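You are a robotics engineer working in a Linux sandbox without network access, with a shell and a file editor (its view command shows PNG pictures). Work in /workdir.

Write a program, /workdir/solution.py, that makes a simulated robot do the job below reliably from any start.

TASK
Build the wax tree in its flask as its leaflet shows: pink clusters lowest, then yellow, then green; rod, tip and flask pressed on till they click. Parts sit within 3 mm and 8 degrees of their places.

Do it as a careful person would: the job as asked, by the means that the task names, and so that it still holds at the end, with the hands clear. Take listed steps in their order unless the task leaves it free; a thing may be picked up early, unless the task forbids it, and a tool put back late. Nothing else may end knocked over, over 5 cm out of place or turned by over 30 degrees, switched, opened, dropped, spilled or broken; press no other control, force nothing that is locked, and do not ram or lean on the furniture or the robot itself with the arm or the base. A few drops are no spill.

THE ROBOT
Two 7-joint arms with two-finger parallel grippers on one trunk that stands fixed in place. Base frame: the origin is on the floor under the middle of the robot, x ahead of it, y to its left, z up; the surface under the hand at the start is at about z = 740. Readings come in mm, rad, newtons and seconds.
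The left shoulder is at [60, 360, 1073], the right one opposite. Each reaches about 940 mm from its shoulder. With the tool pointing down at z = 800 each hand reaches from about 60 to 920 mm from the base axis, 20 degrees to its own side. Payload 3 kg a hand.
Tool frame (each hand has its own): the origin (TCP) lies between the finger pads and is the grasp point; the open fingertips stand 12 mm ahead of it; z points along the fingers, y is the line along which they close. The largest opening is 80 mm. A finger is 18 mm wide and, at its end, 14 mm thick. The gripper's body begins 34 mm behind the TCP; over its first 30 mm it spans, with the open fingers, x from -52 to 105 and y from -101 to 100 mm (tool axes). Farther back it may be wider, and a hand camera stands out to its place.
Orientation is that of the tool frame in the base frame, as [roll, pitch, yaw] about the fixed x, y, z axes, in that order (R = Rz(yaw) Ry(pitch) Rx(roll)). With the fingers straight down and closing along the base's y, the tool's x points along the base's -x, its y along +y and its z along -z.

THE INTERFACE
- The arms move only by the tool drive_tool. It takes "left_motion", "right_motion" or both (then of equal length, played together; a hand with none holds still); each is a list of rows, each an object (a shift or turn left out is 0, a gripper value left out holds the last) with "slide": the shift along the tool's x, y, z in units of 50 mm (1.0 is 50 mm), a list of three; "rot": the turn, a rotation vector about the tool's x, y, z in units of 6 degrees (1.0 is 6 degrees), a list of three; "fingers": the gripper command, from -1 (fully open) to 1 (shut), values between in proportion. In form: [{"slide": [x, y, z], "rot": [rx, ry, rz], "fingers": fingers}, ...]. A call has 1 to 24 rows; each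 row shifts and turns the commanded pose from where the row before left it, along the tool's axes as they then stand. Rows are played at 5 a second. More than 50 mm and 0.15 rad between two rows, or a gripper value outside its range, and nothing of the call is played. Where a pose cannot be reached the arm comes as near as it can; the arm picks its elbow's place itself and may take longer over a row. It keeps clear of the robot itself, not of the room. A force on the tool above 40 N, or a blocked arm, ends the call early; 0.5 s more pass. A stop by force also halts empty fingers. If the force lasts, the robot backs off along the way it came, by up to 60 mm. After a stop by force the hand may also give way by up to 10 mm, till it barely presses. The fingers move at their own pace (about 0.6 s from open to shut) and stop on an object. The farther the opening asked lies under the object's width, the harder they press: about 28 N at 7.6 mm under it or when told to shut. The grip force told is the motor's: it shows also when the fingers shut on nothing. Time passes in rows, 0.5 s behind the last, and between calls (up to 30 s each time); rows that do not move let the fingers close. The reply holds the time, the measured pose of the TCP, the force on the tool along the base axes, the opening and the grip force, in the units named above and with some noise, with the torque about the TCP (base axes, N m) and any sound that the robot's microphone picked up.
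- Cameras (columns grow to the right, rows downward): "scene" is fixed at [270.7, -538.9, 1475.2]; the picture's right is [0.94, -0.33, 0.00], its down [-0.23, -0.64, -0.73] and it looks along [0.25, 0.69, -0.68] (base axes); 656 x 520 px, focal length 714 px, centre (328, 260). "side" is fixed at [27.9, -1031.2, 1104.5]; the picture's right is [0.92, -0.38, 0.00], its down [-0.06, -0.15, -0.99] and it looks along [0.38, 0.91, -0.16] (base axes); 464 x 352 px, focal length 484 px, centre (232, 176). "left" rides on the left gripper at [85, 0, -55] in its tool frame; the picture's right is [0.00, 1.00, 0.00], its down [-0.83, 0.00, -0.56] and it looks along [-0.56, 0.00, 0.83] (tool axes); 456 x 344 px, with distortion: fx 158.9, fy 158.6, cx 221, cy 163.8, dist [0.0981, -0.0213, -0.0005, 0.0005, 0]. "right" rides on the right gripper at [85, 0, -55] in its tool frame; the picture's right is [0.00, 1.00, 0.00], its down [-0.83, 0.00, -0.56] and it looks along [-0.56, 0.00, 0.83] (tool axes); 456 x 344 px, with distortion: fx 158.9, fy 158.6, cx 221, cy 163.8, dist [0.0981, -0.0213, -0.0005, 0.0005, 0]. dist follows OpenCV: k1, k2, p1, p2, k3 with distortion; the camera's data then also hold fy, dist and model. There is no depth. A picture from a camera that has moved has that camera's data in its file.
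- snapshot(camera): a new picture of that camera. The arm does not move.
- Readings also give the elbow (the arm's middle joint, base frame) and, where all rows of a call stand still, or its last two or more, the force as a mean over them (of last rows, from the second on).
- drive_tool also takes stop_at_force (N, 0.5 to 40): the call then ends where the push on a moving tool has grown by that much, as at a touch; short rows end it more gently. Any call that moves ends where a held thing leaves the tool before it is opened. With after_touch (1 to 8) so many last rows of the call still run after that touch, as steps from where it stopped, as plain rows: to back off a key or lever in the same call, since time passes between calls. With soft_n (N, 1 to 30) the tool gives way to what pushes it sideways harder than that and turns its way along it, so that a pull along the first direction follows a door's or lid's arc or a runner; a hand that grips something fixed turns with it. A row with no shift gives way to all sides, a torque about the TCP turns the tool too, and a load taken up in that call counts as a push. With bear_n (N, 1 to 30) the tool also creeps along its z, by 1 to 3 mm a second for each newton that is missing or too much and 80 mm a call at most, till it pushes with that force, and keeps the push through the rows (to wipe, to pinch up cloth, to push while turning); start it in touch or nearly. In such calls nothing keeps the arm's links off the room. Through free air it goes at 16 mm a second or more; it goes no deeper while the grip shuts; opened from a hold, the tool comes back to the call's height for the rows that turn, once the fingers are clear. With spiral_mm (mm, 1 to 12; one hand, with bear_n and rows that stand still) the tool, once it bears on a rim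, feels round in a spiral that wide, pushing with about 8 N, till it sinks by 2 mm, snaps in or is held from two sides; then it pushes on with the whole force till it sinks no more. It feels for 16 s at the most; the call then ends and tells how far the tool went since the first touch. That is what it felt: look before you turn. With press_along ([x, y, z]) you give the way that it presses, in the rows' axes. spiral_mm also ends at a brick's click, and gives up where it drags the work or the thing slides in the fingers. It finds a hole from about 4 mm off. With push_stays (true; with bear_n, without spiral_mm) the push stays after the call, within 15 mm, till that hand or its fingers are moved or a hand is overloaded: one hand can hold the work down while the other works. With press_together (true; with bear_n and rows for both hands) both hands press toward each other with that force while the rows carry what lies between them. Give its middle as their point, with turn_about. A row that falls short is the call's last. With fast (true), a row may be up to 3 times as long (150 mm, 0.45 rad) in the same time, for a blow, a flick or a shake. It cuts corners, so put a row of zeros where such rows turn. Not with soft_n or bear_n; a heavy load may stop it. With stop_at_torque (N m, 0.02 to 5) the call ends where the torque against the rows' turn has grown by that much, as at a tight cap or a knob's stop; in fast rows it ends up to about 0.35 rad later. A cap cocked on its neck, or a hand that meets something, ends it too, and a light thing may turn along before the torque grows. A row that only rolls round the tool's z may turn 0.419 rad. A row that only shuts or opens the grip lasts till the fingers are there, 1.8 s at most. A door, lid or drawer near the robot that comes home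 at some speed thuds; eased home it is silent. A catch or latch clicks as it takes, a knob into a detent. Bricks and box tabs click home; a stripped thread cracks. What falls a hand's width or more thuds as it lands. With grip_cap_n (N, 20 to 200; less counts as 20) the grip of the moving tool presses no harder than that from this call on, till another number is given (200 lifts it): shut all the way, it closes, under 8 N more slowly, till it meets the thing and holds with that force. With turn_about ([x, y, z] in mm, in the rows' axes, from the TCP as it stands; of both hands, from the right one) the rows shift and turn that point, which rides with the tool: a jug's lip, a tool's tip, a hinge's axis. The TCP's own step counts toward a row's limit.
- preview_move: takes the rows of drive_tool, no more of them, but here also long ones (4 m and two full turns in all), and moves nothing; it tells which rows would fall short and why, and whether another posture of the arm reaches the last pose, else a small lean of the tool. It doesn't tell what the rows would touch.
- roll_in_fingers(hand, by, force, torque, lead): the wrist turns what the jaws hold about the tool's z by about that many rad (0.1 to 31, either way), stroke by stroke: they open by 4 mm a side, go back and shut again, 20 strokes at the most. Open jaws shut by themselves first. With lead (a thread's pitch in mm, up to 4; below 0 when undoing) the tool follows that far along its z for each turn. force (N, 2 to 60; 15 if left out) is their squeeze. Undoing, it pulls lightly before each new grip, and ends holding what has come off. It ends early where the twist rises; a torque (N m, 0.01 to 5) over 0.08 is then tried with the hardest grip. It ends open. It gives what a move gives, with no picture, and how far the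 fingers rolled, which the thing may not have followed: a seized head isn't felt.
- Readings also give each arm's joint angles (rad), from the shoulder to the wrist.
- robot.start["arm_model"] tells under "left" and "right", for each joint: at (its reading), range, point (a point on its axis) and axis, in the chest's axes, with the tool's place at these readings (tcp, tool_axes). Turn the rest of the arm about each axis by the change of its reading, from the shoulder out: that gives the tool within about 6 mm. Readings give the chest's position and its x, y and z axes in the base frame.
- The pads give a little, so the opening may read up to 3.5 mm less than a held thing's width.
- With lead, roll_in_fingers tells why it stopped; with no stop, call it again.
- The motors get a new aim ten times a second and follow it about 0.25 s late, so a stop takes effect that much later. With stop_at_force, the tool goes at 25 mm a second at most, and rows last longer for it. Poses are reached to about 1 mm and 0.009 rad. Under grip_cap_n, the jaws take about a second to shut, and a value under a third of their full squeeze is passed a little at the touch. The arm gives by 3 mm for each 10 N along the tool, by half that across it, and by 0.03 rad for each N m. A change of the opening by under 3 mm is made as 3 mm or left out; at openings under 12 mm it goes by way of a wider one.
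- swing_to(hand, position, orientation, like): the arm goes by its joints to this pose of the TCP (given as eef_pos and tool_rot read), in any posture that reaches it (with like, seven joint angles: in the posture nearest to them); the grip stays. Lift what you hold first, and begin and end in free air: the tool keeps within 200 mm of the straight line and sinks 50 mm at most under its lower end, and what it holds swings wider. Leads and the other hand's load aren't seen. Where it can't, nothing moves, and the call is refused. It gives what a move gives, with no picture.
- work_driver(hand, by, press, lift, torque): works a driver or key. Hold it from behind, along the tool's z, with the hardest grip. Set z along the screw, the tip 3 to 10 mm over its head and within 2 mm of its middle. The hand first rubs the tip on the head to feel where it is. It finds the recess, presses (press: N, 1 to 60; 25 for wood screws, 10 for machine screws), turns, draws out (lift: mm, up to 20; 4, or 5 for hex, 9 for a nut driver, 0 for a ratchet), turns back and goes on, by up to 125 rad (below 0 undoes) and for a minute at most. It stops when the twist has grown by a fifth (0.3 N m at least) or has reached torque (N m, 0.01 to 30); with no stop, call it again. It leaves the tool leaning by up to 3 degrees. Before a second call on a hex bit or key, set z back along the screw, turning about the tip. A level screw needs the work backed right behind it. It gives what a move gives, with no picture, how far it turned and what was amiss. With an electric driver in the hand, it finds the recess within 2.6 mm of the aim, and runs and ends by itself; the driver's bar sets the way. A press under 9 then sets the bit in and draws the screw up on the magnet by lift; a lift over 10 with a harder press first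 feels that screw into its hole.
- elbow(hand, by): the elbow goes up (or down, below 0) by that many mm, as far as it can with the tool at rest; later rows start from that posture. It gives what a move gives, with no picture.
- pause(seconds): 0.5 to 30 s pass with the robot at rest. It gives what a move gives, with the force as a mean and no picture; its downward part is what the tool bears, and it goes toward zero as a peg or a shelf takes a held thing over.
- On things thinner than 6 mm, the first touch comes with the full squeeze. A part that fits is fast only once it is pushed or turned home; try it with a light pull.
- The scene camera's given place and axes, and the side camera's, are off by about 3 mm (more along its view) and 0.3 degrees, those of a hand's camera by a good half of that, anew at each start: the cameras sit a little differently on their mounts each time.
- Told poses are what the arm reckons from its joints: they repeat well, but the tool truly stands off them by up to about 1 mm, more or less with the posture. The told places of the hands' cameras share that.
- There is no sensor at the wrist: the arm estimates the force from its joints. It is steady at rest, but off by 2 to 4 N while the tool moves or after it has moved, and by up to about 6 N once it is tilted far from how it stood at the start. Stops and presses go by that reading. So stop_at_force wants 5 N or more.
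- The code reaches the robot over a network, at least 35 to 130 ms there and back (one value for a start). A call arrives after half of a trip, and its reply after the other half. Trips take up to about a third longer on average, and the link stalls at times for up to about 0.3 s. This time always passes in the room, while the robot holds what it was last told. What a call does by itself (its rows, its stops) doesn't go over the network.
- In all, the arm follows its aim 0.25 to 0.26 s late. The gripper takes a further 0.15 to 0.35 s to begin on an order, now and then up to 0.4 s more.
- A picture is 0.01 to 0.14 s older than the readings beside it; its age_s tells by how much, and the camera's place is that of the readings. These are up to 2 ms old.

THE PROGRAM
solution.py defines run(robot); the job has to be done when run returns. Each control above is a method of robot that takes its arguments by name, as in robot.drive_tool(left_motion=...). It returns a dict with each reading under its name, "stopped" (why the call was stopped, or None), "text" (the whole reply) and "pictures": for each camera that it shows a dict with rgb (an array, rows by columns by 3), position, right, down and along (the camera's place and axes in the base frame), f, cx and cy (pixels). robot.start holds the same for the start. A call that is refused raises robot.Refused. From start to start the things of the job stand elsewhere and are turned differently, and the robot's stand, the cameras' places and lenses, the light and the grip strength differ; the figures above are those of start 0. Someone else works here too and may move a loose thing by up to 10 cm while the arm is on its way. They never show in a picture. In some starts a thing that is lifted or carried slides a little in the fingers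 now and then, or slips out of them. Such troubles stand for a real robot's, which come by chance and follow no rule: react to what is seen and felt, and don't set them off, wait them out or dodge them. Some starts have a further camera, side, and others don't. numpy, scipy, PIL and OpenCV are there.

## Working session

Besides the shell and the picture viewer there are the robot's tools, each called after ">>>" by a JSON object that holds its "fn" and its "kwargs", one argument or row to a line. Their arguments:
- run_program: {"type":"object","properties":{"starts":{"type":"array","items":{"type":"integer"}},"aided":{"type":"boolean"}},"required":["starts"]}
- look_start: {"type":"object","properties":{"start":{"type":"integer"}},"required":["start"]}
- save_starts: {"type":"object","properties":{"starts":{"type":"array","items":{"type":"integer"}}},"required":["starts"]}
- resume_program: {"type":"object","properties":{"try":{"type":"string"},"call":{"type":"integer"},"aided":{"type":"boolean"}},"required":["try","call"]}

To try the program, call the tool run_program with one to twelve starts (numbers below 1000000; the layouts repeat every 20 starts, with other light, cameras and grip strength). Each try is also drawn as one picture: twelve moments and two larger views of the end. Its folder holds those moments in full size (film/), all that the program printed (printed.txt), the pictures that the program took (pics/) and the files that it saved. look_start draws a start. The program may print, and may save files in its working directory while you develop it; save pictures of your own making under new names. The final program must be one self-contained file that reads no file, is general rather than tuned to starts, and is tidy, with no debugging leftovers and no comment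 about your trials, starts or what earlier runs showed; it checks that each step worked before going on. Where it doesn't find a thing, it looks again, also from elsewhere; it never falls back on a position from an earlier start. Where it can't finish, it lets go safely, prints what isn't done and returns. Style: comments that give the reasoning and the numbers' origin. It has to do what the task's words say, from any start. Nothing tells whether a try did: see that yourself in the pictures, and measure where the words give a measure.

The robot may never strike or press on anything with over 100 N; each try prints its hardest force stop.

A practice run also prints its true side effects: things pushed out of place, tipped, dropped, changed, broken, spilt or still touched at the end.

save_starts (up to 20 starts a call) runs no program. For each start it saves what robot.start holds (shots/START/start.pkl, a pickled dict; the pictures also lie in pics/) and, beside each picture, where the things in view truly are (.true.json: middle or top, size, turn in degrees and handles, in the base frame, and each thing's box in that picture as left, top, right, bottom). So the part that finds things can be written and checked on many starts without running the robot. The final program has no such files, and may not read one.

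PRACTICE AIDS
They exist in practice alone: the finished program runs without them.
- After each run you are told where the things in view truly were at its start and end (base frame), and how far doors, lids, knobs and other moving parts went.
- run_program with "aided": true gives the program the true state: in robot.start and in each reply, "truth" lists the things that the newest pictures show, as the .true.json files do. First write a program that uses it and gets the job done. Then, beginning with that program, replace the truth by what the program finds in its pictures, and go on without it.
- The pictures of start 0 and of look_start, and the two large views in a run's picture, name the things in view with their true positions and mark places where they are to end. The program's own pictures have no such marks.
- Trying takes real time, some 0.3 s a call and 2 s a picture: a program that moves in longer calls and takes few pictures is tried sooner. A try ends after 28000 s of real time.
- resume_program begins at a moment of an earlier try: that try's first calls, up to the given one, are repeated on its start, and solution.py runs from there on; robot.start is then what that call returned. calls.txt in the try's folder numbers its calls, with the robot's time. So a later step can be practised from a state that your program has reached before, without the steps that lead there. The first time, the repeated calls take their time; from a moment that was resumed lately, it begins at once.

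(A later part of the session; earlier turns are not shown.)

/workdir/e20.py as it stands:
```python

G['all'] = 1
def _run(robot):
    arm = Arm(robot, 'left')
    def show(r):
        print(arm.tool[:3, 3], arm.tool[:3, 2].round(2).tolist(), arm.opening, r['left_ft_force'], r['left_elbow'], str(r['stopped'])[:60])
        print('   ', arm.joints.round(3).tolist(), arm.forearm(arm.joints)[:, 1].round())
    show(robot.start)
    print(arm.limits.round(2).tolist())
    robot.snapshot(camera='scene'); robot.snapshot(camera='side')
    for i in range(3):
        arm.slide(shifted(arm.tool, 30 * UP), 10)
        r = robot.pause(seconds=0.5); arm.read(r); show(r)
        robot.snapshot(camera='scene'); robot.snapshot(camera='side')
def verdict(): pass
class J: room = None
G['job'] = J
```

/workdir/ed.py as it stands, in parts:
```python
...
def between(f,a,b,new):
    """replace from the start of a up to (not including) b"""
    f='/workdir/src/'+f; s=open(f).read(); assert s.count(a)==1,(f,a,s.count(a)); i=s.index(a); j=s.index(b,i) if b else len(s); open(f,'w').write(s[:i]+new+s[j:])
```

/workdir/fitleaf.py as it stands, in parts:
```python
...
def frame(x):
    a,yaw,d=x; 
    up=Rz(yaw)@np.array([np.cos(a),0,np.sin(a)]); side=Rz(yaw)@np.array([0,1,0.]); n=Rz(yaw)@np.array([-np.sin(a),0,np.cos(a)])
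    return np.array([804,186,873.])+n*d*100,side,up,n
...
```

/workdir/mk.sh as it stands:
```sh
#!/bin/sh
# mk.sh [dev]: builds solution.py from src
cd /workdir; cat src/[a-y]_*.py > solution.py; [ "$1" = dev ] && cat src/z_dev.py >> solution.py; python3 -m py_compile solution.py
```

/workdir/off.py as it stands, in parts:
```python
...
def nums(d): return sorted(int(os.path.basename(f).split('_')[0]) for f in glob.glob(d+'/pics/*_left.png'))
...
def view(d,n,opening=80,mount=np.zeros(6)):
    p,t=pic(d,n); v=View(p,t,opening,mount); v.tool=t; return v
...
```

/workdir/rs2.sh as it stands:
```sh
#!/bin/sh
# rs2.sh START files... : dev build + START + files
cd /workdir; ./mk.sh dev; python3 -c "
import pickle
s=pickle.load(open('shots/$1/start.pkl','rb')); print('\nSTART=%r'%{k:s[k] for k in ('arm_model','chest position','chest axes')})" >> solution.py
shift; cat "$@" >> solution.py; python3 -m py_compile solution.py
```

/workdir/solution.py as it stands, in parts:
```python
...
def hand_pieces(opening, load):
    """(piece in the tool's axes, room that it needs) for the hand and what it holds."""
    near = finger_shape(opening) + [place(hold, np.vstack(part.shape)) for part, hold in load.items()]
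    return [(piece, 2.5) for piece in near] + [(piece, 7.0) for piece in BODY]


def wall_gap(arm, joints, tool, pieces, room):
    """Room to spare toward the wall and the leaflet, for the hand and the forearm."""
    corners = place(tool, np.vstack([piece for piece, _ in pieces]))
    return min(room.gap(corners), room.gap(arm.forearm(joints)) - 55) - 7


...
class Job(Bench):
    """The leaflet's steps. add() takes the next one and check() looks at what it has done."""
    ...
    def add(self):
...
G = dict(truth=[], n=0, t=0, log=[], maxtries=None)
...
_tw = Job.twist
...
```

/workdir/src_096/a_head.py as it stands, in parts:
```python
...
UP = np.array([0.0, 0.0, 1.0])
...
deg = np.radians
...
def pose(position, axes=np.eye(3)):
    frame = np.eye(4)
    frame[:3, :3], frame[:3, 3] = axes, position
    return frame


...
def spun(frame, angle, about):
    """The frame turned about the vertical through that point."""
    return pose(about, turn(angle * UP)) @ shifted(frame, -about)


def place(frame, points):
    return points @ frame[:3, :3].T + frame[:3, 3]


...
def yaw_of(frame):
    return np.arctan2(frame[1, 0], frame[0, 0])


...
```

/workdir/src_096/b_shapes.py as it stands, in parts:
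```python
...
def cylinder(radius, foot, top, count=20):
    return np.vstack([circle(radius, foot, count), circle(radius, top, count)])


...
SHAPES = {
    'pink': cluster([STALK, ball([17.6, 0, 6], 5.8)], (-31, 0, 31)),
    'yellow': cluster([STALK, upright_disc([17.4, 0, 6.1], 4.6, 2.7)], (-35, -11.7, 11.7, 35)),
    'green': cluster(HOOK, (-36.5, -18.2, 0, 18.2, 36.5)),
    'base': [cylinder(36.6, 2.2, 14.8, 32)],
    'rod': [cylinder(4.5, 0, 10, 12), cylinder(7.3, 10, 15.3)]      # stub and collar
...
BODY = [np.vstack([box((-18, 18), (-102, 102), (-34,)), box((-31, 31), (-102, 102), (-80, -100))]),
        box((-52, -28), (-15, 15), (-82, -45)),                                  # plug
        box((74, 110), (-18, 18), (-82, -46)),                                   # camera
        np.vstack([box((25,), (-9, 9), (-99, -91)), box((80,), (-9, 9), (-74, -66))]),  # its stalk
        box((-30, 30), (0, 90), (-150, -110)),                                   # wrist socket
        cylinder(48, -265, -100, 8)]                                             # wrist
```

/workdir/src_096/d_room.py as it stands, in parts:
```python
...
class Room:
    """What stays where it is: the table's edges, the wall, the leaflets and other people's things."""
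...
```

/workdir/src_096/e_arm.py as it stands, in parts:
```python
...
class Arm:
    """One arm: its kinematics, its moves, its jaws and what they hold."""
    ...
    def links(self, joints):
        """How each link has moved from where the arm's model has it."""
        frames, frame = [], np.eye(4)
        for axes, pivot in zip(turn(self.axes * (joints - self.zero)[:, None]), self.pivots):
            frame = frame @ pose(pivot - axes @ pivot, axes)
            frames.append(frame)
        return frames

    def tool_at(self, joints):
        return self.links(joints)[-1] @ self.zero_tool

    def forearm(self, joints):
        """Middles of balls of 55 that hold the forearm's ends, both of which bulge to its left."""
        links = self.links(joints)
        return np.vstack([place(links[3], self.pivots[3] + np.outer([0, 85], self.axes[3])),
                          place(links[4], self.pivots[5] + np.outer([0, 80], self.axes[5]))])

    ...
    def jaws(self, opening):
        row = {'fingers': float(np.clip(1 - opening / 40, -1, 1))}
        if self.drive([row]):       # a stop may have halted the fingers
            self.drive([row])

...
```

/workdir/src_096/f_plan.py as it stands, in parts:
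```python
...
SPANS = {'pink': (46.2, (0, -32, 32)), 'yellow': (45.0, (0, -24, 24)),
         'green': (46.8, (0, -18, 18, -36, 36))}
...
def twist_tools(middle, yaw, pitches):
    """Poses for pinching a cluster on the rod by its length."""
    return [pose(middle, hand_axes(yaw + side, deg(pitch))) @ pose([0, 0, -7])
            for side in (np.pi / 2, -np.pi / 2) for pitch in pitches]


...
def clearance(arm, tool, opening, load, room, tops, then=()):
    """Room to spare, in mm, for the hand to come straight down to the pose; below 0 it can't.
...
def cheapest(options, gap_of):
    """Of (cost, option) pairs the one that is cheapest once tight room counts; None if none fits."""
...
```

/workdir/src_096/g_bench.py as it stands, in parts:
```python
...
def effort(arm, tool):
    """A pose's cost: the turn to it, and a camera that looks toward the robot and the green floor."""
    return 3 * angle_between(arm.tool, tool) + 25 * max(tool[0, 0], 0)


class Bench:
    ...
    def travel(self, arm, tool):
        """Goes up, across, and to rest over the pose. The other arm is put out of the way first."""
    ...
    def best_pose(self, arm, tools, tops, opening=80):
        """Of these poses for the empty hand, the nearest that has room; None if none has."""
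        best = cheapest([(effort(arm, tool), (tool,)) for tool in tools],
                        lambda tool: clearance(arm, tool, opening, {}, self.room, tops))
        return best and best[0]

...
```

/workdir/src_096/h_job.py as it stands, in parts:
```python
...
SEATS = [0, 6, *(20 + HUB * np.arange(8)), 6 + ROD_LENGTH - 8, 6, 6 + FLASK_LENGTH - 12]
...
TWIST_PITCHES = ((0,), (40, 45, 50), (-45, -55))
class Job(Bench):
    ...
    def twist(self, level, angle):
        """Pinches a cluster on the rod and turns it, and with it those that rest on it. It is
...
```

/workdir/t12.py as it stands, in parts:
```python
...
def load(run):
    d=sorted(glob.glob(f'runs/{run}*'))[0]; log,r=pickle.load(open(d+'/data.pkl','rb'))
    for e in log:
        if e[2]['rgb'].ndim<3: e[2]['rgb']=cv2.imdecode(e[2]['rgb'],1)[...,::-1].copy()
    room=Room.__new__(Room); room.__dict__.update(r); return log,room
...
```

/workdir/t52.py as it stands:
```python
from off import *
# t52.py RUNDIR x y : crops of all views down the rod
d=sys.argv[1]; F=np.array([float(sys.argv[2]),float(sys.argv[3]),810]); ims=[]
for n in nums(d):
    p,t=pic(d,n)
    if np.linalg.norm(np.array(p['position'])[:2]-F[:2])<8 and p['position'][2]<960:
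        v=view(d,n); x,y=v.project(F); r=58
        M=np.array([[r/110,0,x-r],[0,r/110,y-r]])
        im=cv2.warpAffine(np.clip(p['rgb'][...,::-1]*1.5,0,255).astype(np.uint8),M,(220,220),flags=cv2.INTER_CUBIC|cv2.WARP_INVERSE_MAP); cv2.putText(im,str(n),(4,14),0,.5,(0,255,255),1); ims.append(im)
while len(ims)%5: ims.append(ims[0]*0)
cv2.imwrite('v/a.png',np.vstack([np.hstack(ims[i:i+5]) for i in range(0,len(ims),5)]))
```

View /workdir/v/a.png

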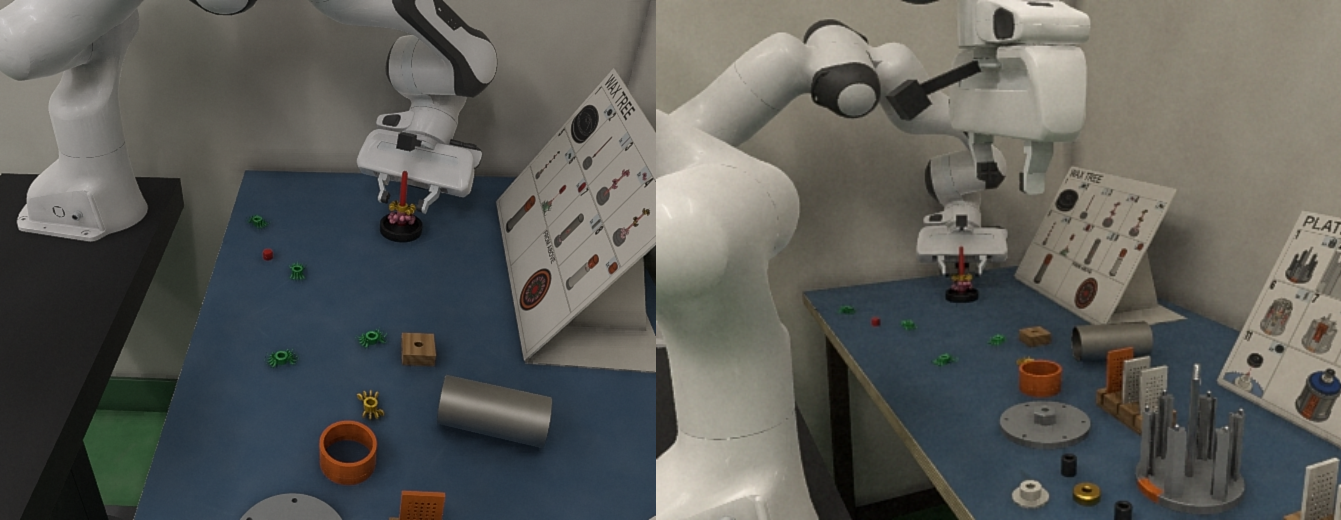

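```bash
cd /workdir && ./mk.sh && cat > t60.py <<'EOF'
from off import *
import pickle
np.set_printoptions(precision=1,suppress=True,linewidth=200)
d='runs/096_start1070'
ns=[n for n in nums(d) if n>0][:6]; room=Room([view(d,n) for n in ns]); print(room.left,room.wall)
s=pickle.load(open('shots/1070/start.pkl','rb'))
class R: start=s
arm=Arm(R,'left'); right=Arm(R,'right')
for q in ([0.501, 0.908, -0.775, 1.824, 1.197, 1.625, 0.304],[0.515, 0.852, -0.796, 1.845, 1.166, 1.639, 0.328]):
    t=arm.tool_at(np.array(q)); print(t[:3,3],[place(t,b)[:,1].max().round() for b in BODY], arm.forearm(np.array(q))[:,1]+55)
    print('pivots in tool', place(np.linalg.inv(t), np.array([place(l,p) for l,p in zip(arm.links(np.array(q)),arm.pivots)]))[4:])
ims=[]
for cam in ('side','scene'):
    p=s['pictures'][cam]; k=3 if cam=='side' else 2; im=cv2.resize(p['rgb'][...,::-1],None,fx=k,fy=k,interpolation=cv2.INTER_CUBIC)
    def pr(P):
        L=(P-p['position'])@np.array([p['right'],p['down'],p['along']]).T
        return ((L[:,:2]/L[:,2:]*p['f']+[p['cx'],p['cy']])*k).astype(np.int32)
    for a in (arm,right):
        for b in BODY: cv2.polylines(im,[cv2.convexHull(pr(place(a.tool,b)))],True,(0,0,255),1)
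    cv2.imwrite(f'v/{cam}.png',im)
EOF
python3 t60.py
```

```text
535.0 550.0
[591.5 331.3 792.9] [np.float64(460.0), np.float64(426.0), np.float64(352.0), np.float64(390.0), np.float64(490.0), np.float64(551.0)] [328.5 399.4 492.7 536.8]
pivots in tool [[  83.9   26.3 -206.9]
 [  83.9   26.3 -206.9]
 [  -0.    -0.  -100. ]]
[591.4 331.5 818.6] [np.float64(460.0), np.float64(426.0), np.float64(353.0), np.float64(390.0), np.float64(490.0), np.float64(552.0)] [330.4 401.9 494.3 539.2]
pivots in tool [[  83.3   28.3 -206.9]
 [  83.3   28.3 -206.9]
 [  -0.    -0.  -100. ]]
```

```bash
cd /workdir && python3 t52.py runs/096_start1070 591 330; cat src/c_vision.py | sed -n '/^def match_turns/,$p'
```

```text
def match_turns(part, view, others, play):
    """How well a view down the rod agrees with that cluster turned by each of -90 to 89 degrees,
    how well it agrees with the cluster not being there, and how far off its place the cluster
    seems to be. That is tried up to `play` mm each way: 1 mm off, the spokes no longer match."""
    radii, mixes = SPOKES[part.kind]
    ring = place(part.frame, np.stack([circle(radius, 5, 360) for radius in np.linspace(*radii, 10)]))

    def cover(other):
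        return view.sample(view.draw(other.pieces(), fine=3), ring)

    def spokes(image):
        image = ndimage.gaussian_filter1d(image, 1.2, mode='wrap')
        pattern = ((image - np.average(image, 1, known + 1e-6)[:, None]) * known).ravel()
        return pattern / (np.linalg.norm(pattern) + 1e-9)

    known, kin = view.sample(view.open, ring), np.zeros(ring.shape[:2])
    for other in others:
        levels = (other.corners()[:, 2].max() - part.corners()[:, 2].max()) / HUB
        if other.kind == part.kind and other is not part:
            kin = np.maximum(kin, cover(other) * 1.6 ** levels)     # each lies in the shade of the next
        elif levels > 0.5:
            known *= ndimage.minimum_filter1d(1 - cover(other), 5, mode='wrap')
    colour = np.maximum((view.picture['rgb'] @ np.transpose(mixes)).min(2), 0)
    steps = np.arange(-play, play + 0.1, 0.5)
    shifts = box(steps, steps, (0,))
    seen = np.array([spokes(view.sample(colour, ring + shift)) for shift in shifts])
    own = np.maximum(cover(part), np.roll(cover(part), 180, 1))
    matches = np.array([seen @ spokes(np.maximum(np.roll(own, angle, 1), kin)) for angle in range(-90, 90)])
    return matches.max(1), (seen @ spokes(kin)).max(), shifts[matches.max(0).argmax()]


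def calibrate(views, parts):
    """The camera's offset on its mount: that which makes the views agree on the small parts."""
    marks = [part for part in parts if part.kind in ('pink', 'yellow', 'green', 'tip')]
    sightings = []
    for view, (index, mark) in itertools.product(views, enumerate(marks)):
        probe = Part(mark.kind, mark.frame)
        others = [part for part in parts if part is not mark]
        if Window(view, probe, others, 0).seen > 0.95 and fit(probe, [view], others, 'xy') > 0.6:
            sightings.append((view, index, view.project(probe.middle())))
    middles = np.array([mark.middle() for mark in marks])

    def misfit(values):
        for view in views:
            view.remount(values[:6])
        points = middles + np.pad(values[6:].reshape(-1, 2), ((0, 0), (0, 1)))
        errors = [(view.project(points[index]) - pixel) / 0.3 for view, index, pixel in sightings]
        # The mount is told to be off by some 2 mm and 0.2 degrees.
        return np.concatenate(errors + [values[:3] / 2, values[3:6] / deg(0.3), values[6:] / 10])

    return optimize.least_squares(misfit, np.zeros(6 + 2 * len(marks)), loss='soft_l1',
                                  x_scale='jac').x[:6]
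```

View /workdir/v/a.png

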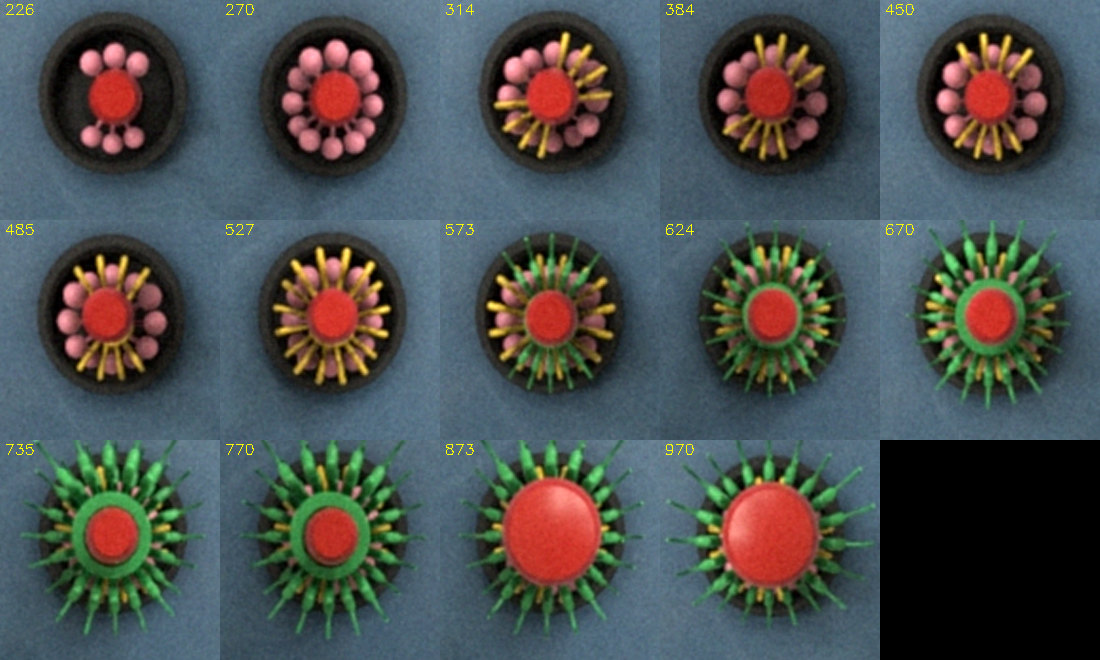

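```bash
cd /workdir && cat e18.py e19.py; cat ed.py
```

```text
G['tail'] = 30
_sw = Arm.swing
def swing(self, joints):
    j = G['job']; Q = np.linspace(self.joints, joints, 16)[1:-1]; pieces = hand_pieces(80, self.load)
    sag = j.ceiling(self) - min(j.lowest(self, self.tool_at(q)) for q in Q)
    wall = min(wall_gap(self, q, self.tool_at(q), pieces, j.room) for q in Q) if j.room else 99
    sink = min(self.tool[2, 3], self.tool_at(joints)[2, 3]) - min(self.tool_at(q)[2, 3] for q in Q)
    if sag > 0 or wall < 0 or sink > 45: print('swing', G['n'], self.side[0], 'sag %.0f wall %.0f sink %.0f' % (sag, wall, sink), [p.kind for p in self.load], self.tool[:3, 3].round(), self.tool_at(joints)[:3, 3].round())
    _sw(self, joints)
Arm.swing = swing
_ra = Bench.raised
def raised(self, arm, joints, other):
    r = _ra(self, arm, joints, other); h = arm.tool_at(r)[2, 3] - arm.tool_at(joints)[2, 3]
    if h > 1: print('raised', G['n'], round(h), 'j2 %.1f' % joints[2], ORDER[self.progress()] if self.progress() < 13 else '')
    return r
Bench.raised = raised

G['tail'] = 30
_chk = Job.check
DONE = set()
UPSET = {6: (4, 19), 7: (6, 9), 8: (6, -18)}
def check(self):
    _chk(self); n = len(self.stack())
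    if n in UPSET and n not in DONE:
        DONE.add(n); level, a = UPSET[n]; print('upset', n, level, a); _tw(self, level, deg(a))
        for p in self.stack()[level:]: p.frame = spun(p.frame, -deg(a), p.middle())
        if n == 8: _tw(self, 7, deg(27))
        _chk(self)
Job.check = check
_tw2 = Job.twist
def twist(self, level, angle):
    print('twist', len(self.stack()), level, np.degrees(angle).round()); _tw2(self, level, angle)
Job.twist = twist
def sub(f,a,b):
    f='/workdir/src/'+f; s=open(f).read(); assert s.count(a)==1,(f,a,s.count(a)); open(f,'w').write(s.replace(a,b))
def between(f,a,b,new):
    """replace from the start of a up to (not including) b"""
    f='/workdir/src/'+f; s=open(f).read(); assert s.count(a)==1,(f,a,s.count(a)); i=s.index(a); j=s.index(b,i) if b else len(s); open(f,'w').write(s[:i]+new+s[j:])
```

```bash
cd /workdir && cat runs/096_start1077/printed.txt; grep -h "blocked" runs/0[5-9]*/printed.txt | cut -c1-140 | sort | uniq -c; grep -l "blocked" runs/0[5-9]*/printed.txt; grep -c elbow runs/09[46]*/calls.txt | tr '\n' ' '
```

```text
The tree stands in its flask.
      1 Step 5 (yellow): stopped in row 2 (left hand): the arm was blocked; the commanded pose is now the measured one.
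      1 Step 5 (yellow): stopped in row 3 (left hand): the arm was blocked; the commanded pose is now the measured one.
      1 Step 5 (yellow): stopped in row 4 (left hand): the arm was blocked; the commanded pose is now the measured one.
      1 [3 439s] STOP drive_tool row 3 (left hand): the arm was blocked [592.2, 331.3, 801.3] [-4.1, 0.4, -0.5] [0.504, 0.89, -0.782, 1.82
      1 [7 441s] STOP drive_tool row 4 (left hand): the arm was blocked [591.8, 331.3, 819.1] [-4.0, -0.3, 0.0] [0.517, 0.852, -0.796, 1.8
runs/096_start1070/printed.txt
runs/098_start1070/printed.txt
runs/094_start1060/calls.txt:0 runs/094_start1061/calls.txt:0 runs/094_start1062/calls.txt:0 runs/094_start1063/calls.txt:0 runs/094_start1064/calls.txt:0 runs/094_start1065/calls.txt:0 runs/094_start1066/calls.txt:0 runs/094_start1067/calls.txt:0 runs/094_start1068/calls.txt:0 runs/094_start1069/calls.txt:0 runs/096_start1070/calls.txt:1 runs/096_start1071/calls.txt:0 runs/096_start1072/calls.txt:0 runs/096_start1073/calls.txt:0 runs/096_start1074/calls.txt:0 runs/096_start1075/calls.txt:0 runs/096_start1076/calls.txt:0 runs/096_start1077/calls.txt:0 runs/096_start1078/calls.txt:0 runs/096_start1079/calls.txt:0 
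```

```bash
cd /workdir && cat > p_tmp.py <<'EOF'
from ed import *
between('g_bench.py','    def best_pose(','    # -- looking','''    def best_pose(self, arm, tools, tops, opening=80, moves=()):
        """Of these poses for the empty hand, the nearest that has room; None if none has.
        moves: frames that take the pose to those which the hand has to pass next."""
        def gap(tool):
            return clearance(arm, tool, opening, {}, self.room, tops, [move @ tool for move in moves])

        best = cheapest([(effort(arm, tool), (tool,)) for tool in tools], gap)
        return best and best[0]

''')
between('h_job.py','    def twist(self','        self.travel(arm, tool)\n        arm.jaws(width + 9)','''    def twist(self, level, wanted):
        """Pinches a cluster on the rod and turns it, and with it those that rest on it. It is
        lifted a little, so as not to drag those below; under the tip the stack has 1 mm of play.
        A leaning wrist sweeps wide: where it has no room for that, the pinch is askew or the turn less."""
        arm, stack = self.left, self.stack()
        part, tops = stack[level], self.tops(stack)
        (width, turns), middle = SPANS[part.kind], part.frame[:3, 3] + 5 * UP
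        for angle, off, pitches in itertools.product((wanted, wanted / 2), deg(turns), TWIST_PITCHES):
            arc = [spun(np.eye(4), step, middle) for step in np.linspace(0, angle, 7)[1:]]
            tools = twist_tools(middle, yaw_of(part.frame) + off, pitches)
            tool = self.best_pose(arm, tools, tops, width + 9, arc)
            if tool is not None:
                break
        else:
            return
''')
EOF
python3 p_tmp.py && ./mk.sh && cat > t61.py <<'EOF'
from off import *
import pickle,time
np.set_printoptions(precision=1,suppress=True,linewidth=200)
d='runs/096_start1070'
ns=[n for n in nums(d) if n>0][:6]; room=Room([view(d,n) for n in ns])
s=pickle.load(open('shots/1070/start.pkl','rb'))
class R: start=s
arm=Arm(R,'left'); arm.wall=room.wall
foot=np.array([591,330,740.])
tops=np.vstack([cylinder(37,0,15)+foot,place(pose(foot+6*UP),np.vstack(SHAPES['rod']))])
for level,kind in ((1,'pink'),(2,'yellow'),(4,'green'),(6,'green')):
  middle=foot+(SEATS[2+level]+5)*UP; width,turns=SPANS[kind]
  for goal in (0,45,90,135):
    out=[]
    for wanted in deg([4,-4,20,-20,46,-46,88,-88]):
        t0=time.time()
        for angle,off,pitches in itertools.product((wanted,wanted/2),deg(turns),TWIST_PITCHES):
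            arc=[spun(np.eye(4),step,middle) for step in np.linspace(0,angle,7)[1:]]
            g=max(clearance(arm,t,width+9,{},room,tops,[m@t for m in arc]) for t in twist_tools(middle,deg(goal)-wanted+off,pitches))
            if g>=0: out.append('%s%.0f/p%d/g%.0f'%('' if angle==wanted else 'H',np.degrees(off),pitches[0],g)); break
        else: out.append('NONE')
    print(level,goal,' '.join(out),'%.1fs'%(time.time()-t0))
EOF
python3 t61.py
```

```text
1 0 0/p40/g4 0/p40/g4 0/p40/g4 0/p40/g4 0/p40/g1 0/p40/g4 0/p40/g1 0/p40/g4 0.1s
1 45 0/p40/g5 0/p40/g5 0/p40/g4 0/p40/g4 0/p40/g4 0/p40/g4 -32/p40/g1 0/p40/g4 0.1s
1 90 0/p40/g4 0/p40/g4 0/p40/g4 0/p40/g4 0/p40/g4 0/p40/g4 0/p40/g4 0/p40/g1 0.1s
1 135 0/p40/g5 0/p40/g5 0/p40/g1 0/p40/g3 0/p40/g1 0/p40/g1 0/p40/g1 -32/p40/g1 0.1s
2 0 0/p40/g8 0/p40/g8 0/p40/g8 0/p40/g8 0/p40/g1 0/p40/g8 0/p40/g1 0/p40/g8 0.1s
2 45 0/p40/g8 0/p40/g8 0/p40/g8 0/p40/g8 0/p40/g8 0/p40/g8 -24/p40/g1 0/p40/g8 0.1s
2 90 0/p40/g8 0/p40/g8 0/p40/g8 0/p40/g8 0/p40/g8 0/p40/g8 0/p40/g8 0/p40/g1 0.1s
2 135 0/p40/g7 0/p40/g8 0/p40/g1 0/p40/g3 0/p40/g1 0/p40/g1 0/p40/g1 -24/p40/g1 0.1s
4 0 0/p40/g8 0/p40/g8 0/p40/g8 0/p40/g8 0/p40/g1 0/p40/g8 0/p40/g1 0/p40/g8 0.1s
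4 45 0/p40/g8 0/p40/g8 0/p40/g8 0/p40/g8 0/p40/g8 0/p40/g8 -18/p40/g1 0/p40/g8 0.1s
4 90 0/p40/g8 0/p40/g8 0/p40/g8 0/p40/g8 0/p40/g8 0/p40/g8 0/p40/g8 0/p40/g1 0.1s
4 135 0/p40/g6 0/p40/g8 0/p40/g1 0/p40/g3 0/p40/g1 0/p40/g1 0/p40/g1 -18/p40/g1 0.1s
6 0 0/p0/g8 0/p0/g8 0/p0/g8 0/p0/g8 0/p0/g8 0/p0/g8 0/p0/g8 0/p0/g8 0.0s
6 45 0/p0/g8 0/p0/g8 0/p0/g8 0/p0/g8 0/p0/g8 0/p0/g8 0/p0/g8 0/p0/g8 0.0s
6 90 0/p0/g8 0/p0/g8 0/p0/g8 0/p0/g8 0/p0/g8 0/p0/g8 0/p0/g8 0/p0/g8 0.0s
6 135 0/p0/g8 0/p0/g8 0/p0/g8 0/p0/g8 0/p0/g8 0/p0/g8 0/p0/g8 0/p0/g8 0.0s
```

```bash
cd /workdir && sed -e 's/range(3)/range(1)/' -e "s/robot.snapshot(camera='scene'); robot.snapshot(camera='side')/pass/" e20.py > e20b.py && ./rs2.sh 1070 e20b.py
```

```text
(no output)
```

>>> {"fn": "resume_program", "kwargs": {
  "try": "096_start1070",
  "call": 357
}}

```text
start 1070: the program ran to its end; ended at 528 s after 2 calls; force stops 0; side effects: none; picture: runs/099_start1070/film.png
truly, at the start (base frame, mm): sprue base middle [605.0, 138.0, 748.0], turned 5.0 degrees; bead cluster middle [549.0, 221.0, 746.0], turned 110.0 degrees; bead cluster middle [451.0, 113.0, 746.0], turned -63.0 degrees; disc cluster middle [462.0, 356.0, 746.0], turned 165.0 degrees; disc cluster middle [540.0, -81.0, 746.0], turned -78.0 degrees; earring cluster middle [541.0, 44.0, 746.0], turned -155.0 degrees; earring cluster middle [338.0, 338.0, 746.0], turned 139.0 degrees; earring cluster middle [419.0, -3.0, 746.0], turned 16.0 degrees; earring cluster middle [422.0, 196.0, 746.0], turned 95.0 degrees; flask sleeve middle [514.0, -165.0, 757.0], turned 177.0 degrees; sprue rod middle [605.0, 20.0, 805.0], turned -90.0 degrees; wax tip middle [369.0, 237.0, 747.0], turned -1.0 degrees;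 casting flask middle [688.0, -104.0, 770.0], turned 171.0 degrees; hatch panel middle [590.0, -263.0, 786.0], turned 180.0 degrees; barrel panel middle [590.0, -305.0, 786.0], turned 0.0 degrees; barrel panel middle [590.0, -343.0, 786.0], turned 0.0 degrees
truly, at the end (base frame, mm): sprue base middle [591.0, 330.0, 748.0], turned 6.0 degrees; bead cluster middle [592.0, 330.0, 766.0], turned 179.0 degrees; bead cluster middle [592.0, 330.0, 777.0], turned 89.0 degrees; disc cluster middle [591.0, 330.0, 788.0], turned -4.0 degrees; disc cluster middle [540.0, -81.0, 746.0], turned -78.0 degrees; earring cluster middle [541.0, 44.0, 746.0], turned -155.0 degrees; earring cluster middle [338.0, 338.0, 746.0], turned 139.0 degrees; earring cluster middle [419.0, -3.0, 746.0], turned 16.0 degrees; earring cluster middle [422.0, 196.0, 746.0], turned 95.0 degrees; flask sleeve middle [514.0, -165.0, 757.0], turned 177.0 degrees; sprue rod middle [591.0, 330.0, 802.0], turned -90.0 degrees; wax tip middle [369.0, 237.0, 747.0], turned -1.0 degrees; casting flask middle [688.0, -104.0, 770.0], turned 171.0 degrees; wax tree leaflet middle [855.0, 215.0, 873.0], turned -93.0 degrees; bearing bush middle [358.0, -425.0, 748.0], turned -90.0 degrees; contact ring middle [415.0, -454.0, 746.0], turned -90.0 degrees
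[592.4 332.8 796.2] [-0.06, -0.71, -0.7] 55.4 [-3.6, -0.2, 0.3] [315.1, 230.0, 1229.8] stopped in row 2 (left hand): the arm was b
    [0.709, 0.906, -0.955, 2.025, 1.473, 1.529, 0.419] [230. 295. 426. 455.]
[[-2.86, 2.86], [-1.73, 1.73], [-2.86, 2.86], [0.1, 3.04], [-2.86, 2.86], [-0.58, 3.12], [-3.65, 2.08]]
[1 527s] STOP drive_tool row 3 (left hand): the arm was blocked [592.2, 332.9, 806.8] [-3.2, 0.1, -0.2] [0.719, 0.883, -0.969, 2.0
[1 527s]    slide 0 10 [0.0, 0.0, 30.0] [0.2, -0.1, 19.4] 0.0
[592.3 332.9 806.9] [-0.06, -0.71, -0.7] 55.4 [-3.3, 0.1, -0.2] [311.1, 231.0, 1238.1] None
    [0.719, 0.883, -0.969, 2.033, 1.456, 1.531, 0.429] [231. 296. 426. 456.]
[2 528s] cpu 0
```

```bash
cd /workdir && cat > e21.py <<'EOF'

# least raw gap to wall/leaflet after every call
import sys
G['tail'] = 30
GAPS = []
_rd = Arm.read
def read(self, reply):
    r = _rd(self, reply); j = G.get('job')
    if j and j.room:
        g = wall_gap(self, self.joints, self.tool, hand_pieces(self.opening, self.load), j.room) + 7
        f, names = sys._getframe(), []
        while f:
            names.append(f.f_code.co_name); f = f.f_back
        names = [n for n in names if n in ('travel', 'twist', 'take', 'tip_over', 'release', 'press', 'thread', 'view_from', 'put_down', 'survey', 'let_go', 'ease_down')]
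        GAPS.append((round(g), G['n'], self.side[0], '<'.join(dict.fromkeys(names))))
    return r
Arm.read = read
_vd = verdict
def verdict():
    _vd(); best = {}
    for g in sorted(GAPS): best.setdefault(g[3], g)
    print('gaps', ' '.join('%d@%d%s:%s' % g for g in sorted(best.values())[:3]))
EOF
cat > e22.py <<'EOF'

_chk = Job.check
DONE = set()
UPSET = {2: (1, 30), 3: (2, -46), 4: (3, 60), 5: (4, -40), 7: (6, 35)}
def check(self):
    _chk(self); n = len(self.stack())
    if n in UPSET and n not in DONE:
        DONE.add(n); level, a = UPSET[n]; _tw(self, level, deg(a))
        for p in self.stack()[level:]: p.frame = spun(p.frame, -deg(a), p.middle())
        G['askew'] = (int(self.room.left) // 5 + n) % 2
        _chk(self)
Job.check = check
_tw2 = Job.twist
def twist(self, level, angle):
    kind = self.stack()[level].kind; keep = SPANS[kind]; askew = G.pop('askew', 0)
    if askew: SPANS[kind] = (keep[0], keep[1][1:])
    print('twist', len(self.stack()), level, np.degrees(angle).round(), 'askew' * askew, end='; ')
    print()
    try: _tw2(self, level, angle)
    finally: SPANS[kind] = keep
Job.twist = twist
EOF
./mk.sh dev && cat e21.py e22.py >> solution.py && python3 -m py_compile solution.py
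```

```text
(no output)
```

>>> {"fn": "run_program", "kwargs": {
  "starts": [1070,410,413,418],
  "aided": true
}}

```text
start 1070: the program ran to its end; ended at 1895 s after 1271 calls; force stops 0; side effects: none; picture: runs/100_start1070/film.png
truly, at the start (base frame, mm): sprue base middle [605.0, 138.0, 748.0], turned 5.0 degrees; bead cluster middle [549.0, 221.0, 746.0], turned 110.0 degrees; bead cluster middle [451.0, 113.0, 746.0], turned -63.0 degrees; disc cluster middle [462.0, 356.0, 746.0], turned 165.0 degrees; disc cluster middle [540.0, -81.0, 746.0], turned -78.0 degrees; earring cluster middle [541.0, 44.0, 746.0], turned -155.0 degrees; earring cluster middle [338.0, 338.0, 746.0], turned 139.0 degrees; earring cluster middle [419.0, -3.0, 746.0], turned 16.0 degrees; earring cluster middle [422.0, 196.0, 746.0], turned 95.0 degrees; flask sleeve middle [514.0, -165.0, 757.0], turned 177.0 degrees; sprue rod middle [605.0, 20.0, 805.0], turned -90.0 degrees; wax tip middle [369.0, 237.0, 747.0], turned -1.0 degrees; casting flask middle [688.0, -104.0, 770.0], turned 171.0 degrees; hatch panel middle [590.0, -263.0, 786.0], turned 180.0 degrees; barrel panel middle [590.0, -305.0, 786.0], turned 0.0 degrees; barrel panel middle [590.0, -343.0, 786.0], turned 0.0 degrees
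truly, at the end (base frame, mm): sprue base middle [372.0, -128.0, 748.0], turned -21.0 degrees; bead cluster middle [371.0, -129.0, 776.0], turned -90.0 degrees; bead cluster middle [371.0, -129.0, 766.0], turned 0.0 degrees; disc cluster middle [371.0, -128.0, 787.0], turned 179.0 degrees; disc cluster middle [371.0, -128.0, 798.0], turned 89.0 degrees; earring cluster middle [372.0, -128.0, 832.0], turned 0.0 degrees; earring cluster middle [371.0, -129.0, 843.0], turned -90.0 degrees; earring cluster middle [372.0, -128.0, 821.0], turned 88.0 degrees; earring cluster middle [372.0, -128.0, 810.0], turned 179.0 degrees; flask sleeve middle [372.0, -129.0, 877.0], turned -108.0 degrees; sprue rod middle [372.0, -128.0, 802.0], turned -90.0 degrees; wax tip middle [372.0, -128.0, 857.0], turned 0.0 degrees; casting flask middle [372.0, -128.0, 809.0], turned 37.0 degrees; end plate middle [458.0, -280.0, 753.0], turned -90.0 degrees; hatch panel middle [590.0, -263.0, 786.0], turned 180.0 degrees; barrel panel middle [590.0, -305.0, 786.0], turned 0.0 degrees
slid rod 18 at 81
twist 2 1 -29.0 askew; 
twist 3 2 45.0 ; 
twist 4 2 -6.0 askew; 
twist 4 3 -56.0 ; 
twist 5 4 41.0 ; 
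twist 7 6 5.0 ; 
twist 7 6 -33.0 ; 
twist 8 7 3.0 ; 
Step 12 (flask): stopped in row 12 (left hand): the held thing left the tool; the commanded pose is now the measured one.
Step 12 (flask): stopped in row 4 (left hand): the held thing left the tool; the commanded pose is now the measured one.
spiral at 1211 [371.3, -129.4, 857.1]  it sank and bears again, or is held from
ends 1238 [0. 0. 1.] 0.913 0.865
The tree stands in its flask.
yaws [0, 0, -1, -1, -1, -2, 0, 0] tilts [0, 0, 0, 0, 0, 0, 0, 0]
rod z746 t0 d0 tip z849 t0 d0 flask z746 t0 d0 sleeve z860 t0 d1
gaps 26@1036l:press 31@833l:thread 33@820l:travel<take<thread
[1271 1895s] cpu 32

start 410: the program ran to its end; ended at 2058 s after 1352 calls; force stops 0; side effects: none; picture: runs/100_start410/film.png
truly, at the start (base frame, mm): sprue base middle [605.0, 138.0, 748.0], turned 5.0 degrees; bead cluster middle [549.0, 221.0, 746.0], turned 110.0 degrees; bead cluster middle [451.0, 113.0, 746.0], turned -63.0 degrees; disc cluster middle [462.0, 356.0, 746.0], turned 165.0 degrees; disc cluster middle [540.0, -81.0, 746.0], turned -78.0 degrees; earring cluster middle [541.0, 44.0, 746.0], turned -155.0 degrees; earring cluster middle [338.0, 338.0, 746.0], turned 139.0 degrees; earring cluster middle [419.0, -3.0, 746.0], turned 16.0 degrees; earring cluster middle [422.0, 196.0, 746.0], turned 95.0 degrees; flask sleeve middle [514.0, -165.0, 757.0], turned 177.0 degrees; sprue rod middle [605.0, 20.0, 805.0], turned -90.0 degrees; wax tip middle [369.0, 237.0, 747.0], turned -1.0 degrees; casting flask middle [687.0, -104.0, 770.0], turned 171.0 degrees; hatch panel middle [590.0, -263.0, 786.0], turned 180.0 degrees; barrel panel middle [590.0, -305.0, 786.0], turned 0.0 degrees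; barrel panel middle [590.0, -343.0, 786.0], turned 0.0 degrees
truly, at the end (base frame, mm): sprue base middle [588.0, 331.0, 748.0], turned 5.0 degrees; bead cluster middle [588.0, 331.0, 766.0], turned 179.0 degrees; bead cluster middle [587.0, 331.0, 776.0], turned 91.0 degrees; disc cluster middle [587.0, 331.0, 787.0], turned 1.0 degrees; disc cluster middle [588.0, 331.0, 798.0], turned 90.0 degrees; earring cluster middle [588.0, 331.0, 832.0], turned 0.0 degrees; earring cluster middle [588.0, 331.0, 843.0], turned -90.0 degrees; earring cluster middle [588.0, 331.0, 810.0], turned 0.0 degrees; earring cluster middle [588.0, 331.0, 821.0], turned -90.0 degrees; flask sleeve middle [588.0, 330.0, 877.0], turned -124.0 degrees; sprue rod middle [588.0, 331.0, 802.0], turned -91.0 degrees; wax tip middle [588.0, 331.0, 857.0], turned -1.0 degrees; casting flask middle [588.0, 331.0, 809.0], turned 76.0 degrees; wax tree leaflet middle [855.0, 215.0, 873.0], turned -93.0 degrees; bearing bush middle [358.0, -425.0, 748.0], turned -90.0 degrees; contact ring middle [415.0, -454.0, 746.0], turned -90.0 degrees
twist 2 1 7.0 ; 
twist 2 1 -29.0 ; 
twist 3 2 5.0 ; 
twist 3 1 5.0 askew; 
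twist 3 2 40.0 ; 
twist 4 3 -58.0 ; 
twist 4 2 9.0 ; 
twist 4 3 -8.0 ; 
twist 5 4 42.0 askew; 
Step 8 (green): the green is not where it should be.
twist 7 6 -35.0 askew; 
Step 12 (flask): stopped in row 4 (left hand): the held thing left the tool; the commanded pose is now the measured one.
spiral at 1291 [587.7, 331.0, 857.5]  it sank and bears again, or is held from
ends 1317 [0. 0. 1.] 0.925 0.866
The tree stands in its flask.
yaws [0, 2, 2, 1, 1, 1, 1, 1] tilts [0, 0, 0, 0, 0, 0, 0, 0]
rod z746 t0 d0 tip z849 t0 d0 flask z746 t180 d0 sleeve z860 t0 d1
gaps 11@562l:twist 12@558l:travel<twist 13@237l:travel<view_from
[1352 2058s] cpu 34

start 413: the program ran to its end; ended at 1817 s after 1200 calls; force stops 0; side effects: none; picture: runs/100_start413/film.png
truly, at the start (base frame, mm): sprue base middle [742.0, 116.0, 748.0], turned 166.0 degrees; bead cluster middle [859.0, 30.0, 746.0], turned 4.0 degrees; bead cluster middle [645.0, 445.0, 746.0], turned -44.0 degrees; disc cluster middle [611.0, 179.0, 746.0], turned 131.0 degrees; disc cluster middle [836.0, 108.0, 746.0], turned -65.0 degrees; earring cluster middle [762.0, 296.0, 746.0], turned -159.0 degrees; earring cluster middle [586.0, 325.0, 746.0], turned 63.0 degrees; earring cluster middle [680.0, 288.0, 746.0], turned 5.0 degrees; earring cluster middle [850.0, 177.0, 746.0], turned -52.0 degrees; flask sleeve middle [637.0, 44.0, 757.0], turned 88.0 degrees; sprue rod middle [755.0, 20.0, 805.0], turned -90.0 degrees; wax tip middle [617.0, 119.0, 747.0], turned -172.0 degrees; casting flask middle [591.0, -81.0, 770.0], turned -51.0 degrees; hatch panel middle [740.0, -263.0, 786.0], turned 180.0 degrees; end plate middle [608.0, -280.0, 753.0], turned -90.0 degrees; barrel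 panel middle [740.0, -305.0, 786.0], turned 0.0 degrees
truly, at the end (base frame, mm): sprue base middle [530.0, 129.0, 748.0], turned 164.0 degrees; bead cluster middle [530.0, 130.0, 776.0], turned -136.0 degrees; bead cluster middle [530.0, 130.0, 766.0], turned -47.0 degrees; disc cluster middle [530.0, 130.0, 787.0], turned -46.0 degrees; disc cluster middle [530.0, 130.0, 798.0], turned 44.0 degrees; earring cluster middle [530.0, 130.0, 810.0], turned -46.0 degrees; earring cluster middle [530.0, 130.0, 832.0], turned 134.0 degrees; earring cluster middle [530.0, 130.0, 821.0], turned -135.0 degrees; earring cluster middle [530.0, 130.0, 843.0], turned 44.0 degrees; flask sleeve middle [530.0, 129.0, 877.0], turned 88.0 degrees; sprue rod middle [530.0, 129.0, 802.0], turned -92.0 degrees; wax tip middle [530.0, 129.0, 857.0], turned 126.0 degrees; casting flask middle [530.0, 129.0, 809.0], turned 165.0 degrees; bearing bush middle [508.0, -425.0, 748.0], turned -90.0 degrees
twist 2 1 4.0 ; 
twist 2 1 -29.0 askew; 
Step 5 (yellow): the yellow is not where it should be.
twist 3 2 46.0 ; 
twist 4 2 -7.0 askew; 
twist 4 3 -47.0 ; 
twist 5 4 41.0 ; 
twist 7 6 -35.0 ; 
spiral at 1141 [529.3, 132.0, 857.2] 
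ends 1167 [0. 0. 1.] 0.957 0.888
The tree stands in its flask.
yaws [0, 1, 1, 1, 1, 2, 1, 1] tilts [0, 0, 0, 0, 0, 0, 0, 0]
rod z746 t0 d0 tip z849 t0 d0 flask z746 t180 d0 sleeve z860 t0 d0
gaps 21@101l:travel<take<thread 22@114l:thread 22@1090l:travel<take<press
[1200 1817s] cpu 30

start 418: the program ran to its end; ended at 1890 s after 1205 calls; force stops 0; side effects: none; picture: runs/100_start418/film.png
truly, at the start (base frame, mm): sprue base middle [312.0, -61.0, 748.0], turned -13.0 degrees; bead cluster middle [287.0, 261.0, 746.0], turned -61.0 degrees; bead cluster middle [352.0, 397.0, 746.0], turned 36.0 degrees; disc cluster middle [530.0, 509.0, 746.0], turned 41.0 degrees; disc cluster middle [422.0, 229.0, 746.0], turned 92.0 degrees; earring cluster middle [547.0, 394.0, 746.0], turned -22.0 degrees; earring cluster middle [360.0, 285.0, 746.0], turned 140.0 degrees; earring cluster middle [503.0, 146.0, 746.0], turned -61.0 degrees; earring cluster middle [554.0, 293.0, 746.0], turned -136.0 degrees; flask sleeve middle [432.0, -13.0, 757.0], turned 136.0 degrees; sprue rod middle [555.0, 70.0, 805.0], turned -90.0 degrees; wax tip middle [344.0, 118.0, 747.0], turned 105.0 degrees; casting flask middle [640.0, 18.0, 770.0], turned -54.0 degrees; hatch panel middle [540.0, -213.0, 786.0], turned 180.0 degrees; barrel panel middle [540.0, -255.0, 786.0], turned 0.0 degrees; end plate middle [408.0, -230.0, 753.0], turned -90.0 degrees
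truly, at the end (base frame, mm): sprue base middle [450.0, 350.0, 748.0], turned -13.0 degrees; bead cluster middle [450.0, 350.0, 776.0], turned 105.0 degrees; bead cluster middle [450.0, 350.0, 766.0], turned 15.0 degrees; disc cluster middle [450.0, 350.0, 787.0], turned 15.0 degrees; disc cluster middle [450.0, 350.0, 798.0], turned -76.0 degrees; earring cluster middle [450.0, 350.0, 810.0], turned 15.0 degrees; earring cluster middle [450.0, 350.0, 843.0], turned -75.0 degrees; earring cluster middle [450.0, 350.0, 832.0], turned -165.0 degrees; earring cluster middle [450.0, 350.0, 821.0], turned 105.0 degrees; flask sleeve middle [450.0, 350.0, 877.0], turned 135.0 degrees; sprue rod middle [450.0, 350.0, 802.0], turned -89.0 degrees; wax tip middle [450.0, 350.0, 857.0], turned 105.0 degrees; casting flask middle [450.0, 350.0, 809.0], turned 50.0 degrees; contact ring middle [365.0, -404.0, 746.0], turned -90.0 degrees; bearing bush middle [308.0, -375.0, 748.0], turned -90.0 degrees; shaft spacer middle [375.0, -348.0, 751.0], turned -90.0 degrees
twist 2 1 -30.0 ; 
twist 3 2 44.0 askew; 
twist 3 1 -10.0 ; 
twist 3 2 10.0 ; 
twist 4 2 -5.0 ; 
twist 4 3 -56.0 ; 
twist 5 3 5.0 ; 
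twist 5 4 38.0 askew; 
twist 7 6 -33.0 askew; 
spiral at 1144 [451.1, 349.1, 856.6]  it sank and bears again, or is held from
ends 1171 [0. 0. 1.] 0.953 0.882
The tree stands in its flask.
yaws [0, 0, 0, -1, 0, 0, 0, 0] tilts [0, 0, 0, 0, 0, 0, 0, 0]
rod z746 t0 d0 tip z849 t0 d0 flask z746 t180 d0 sleeve z860 t0 d0
gaps 14@564l:twist 15@567l:travel<view_from 15@1070l:take<press
[1205 1890s] cpu 24
```

```bash
cd /workdir && cp -r src src_100 && cat > e23.py <<'EOF'

_rd2 = Arm.read
def read(self, reply):
    r = _rd2(self, reply)
    if r and ('40' in str(r) or 'blocked' in str(r)):
        f, names = sys._getframe(), []
        while f:
            names.append(f.f_code.co_name); f = f.f_back
        print('hard', G['n'], '<'.join(names[1:6]), str(r)[20:90])
    return r
Arm.read = read
EOF
./mk.sh dev && cat e21.py e23.py >> solution.py && python3 -m py_compile solution.py
```

```text
(no output)
```

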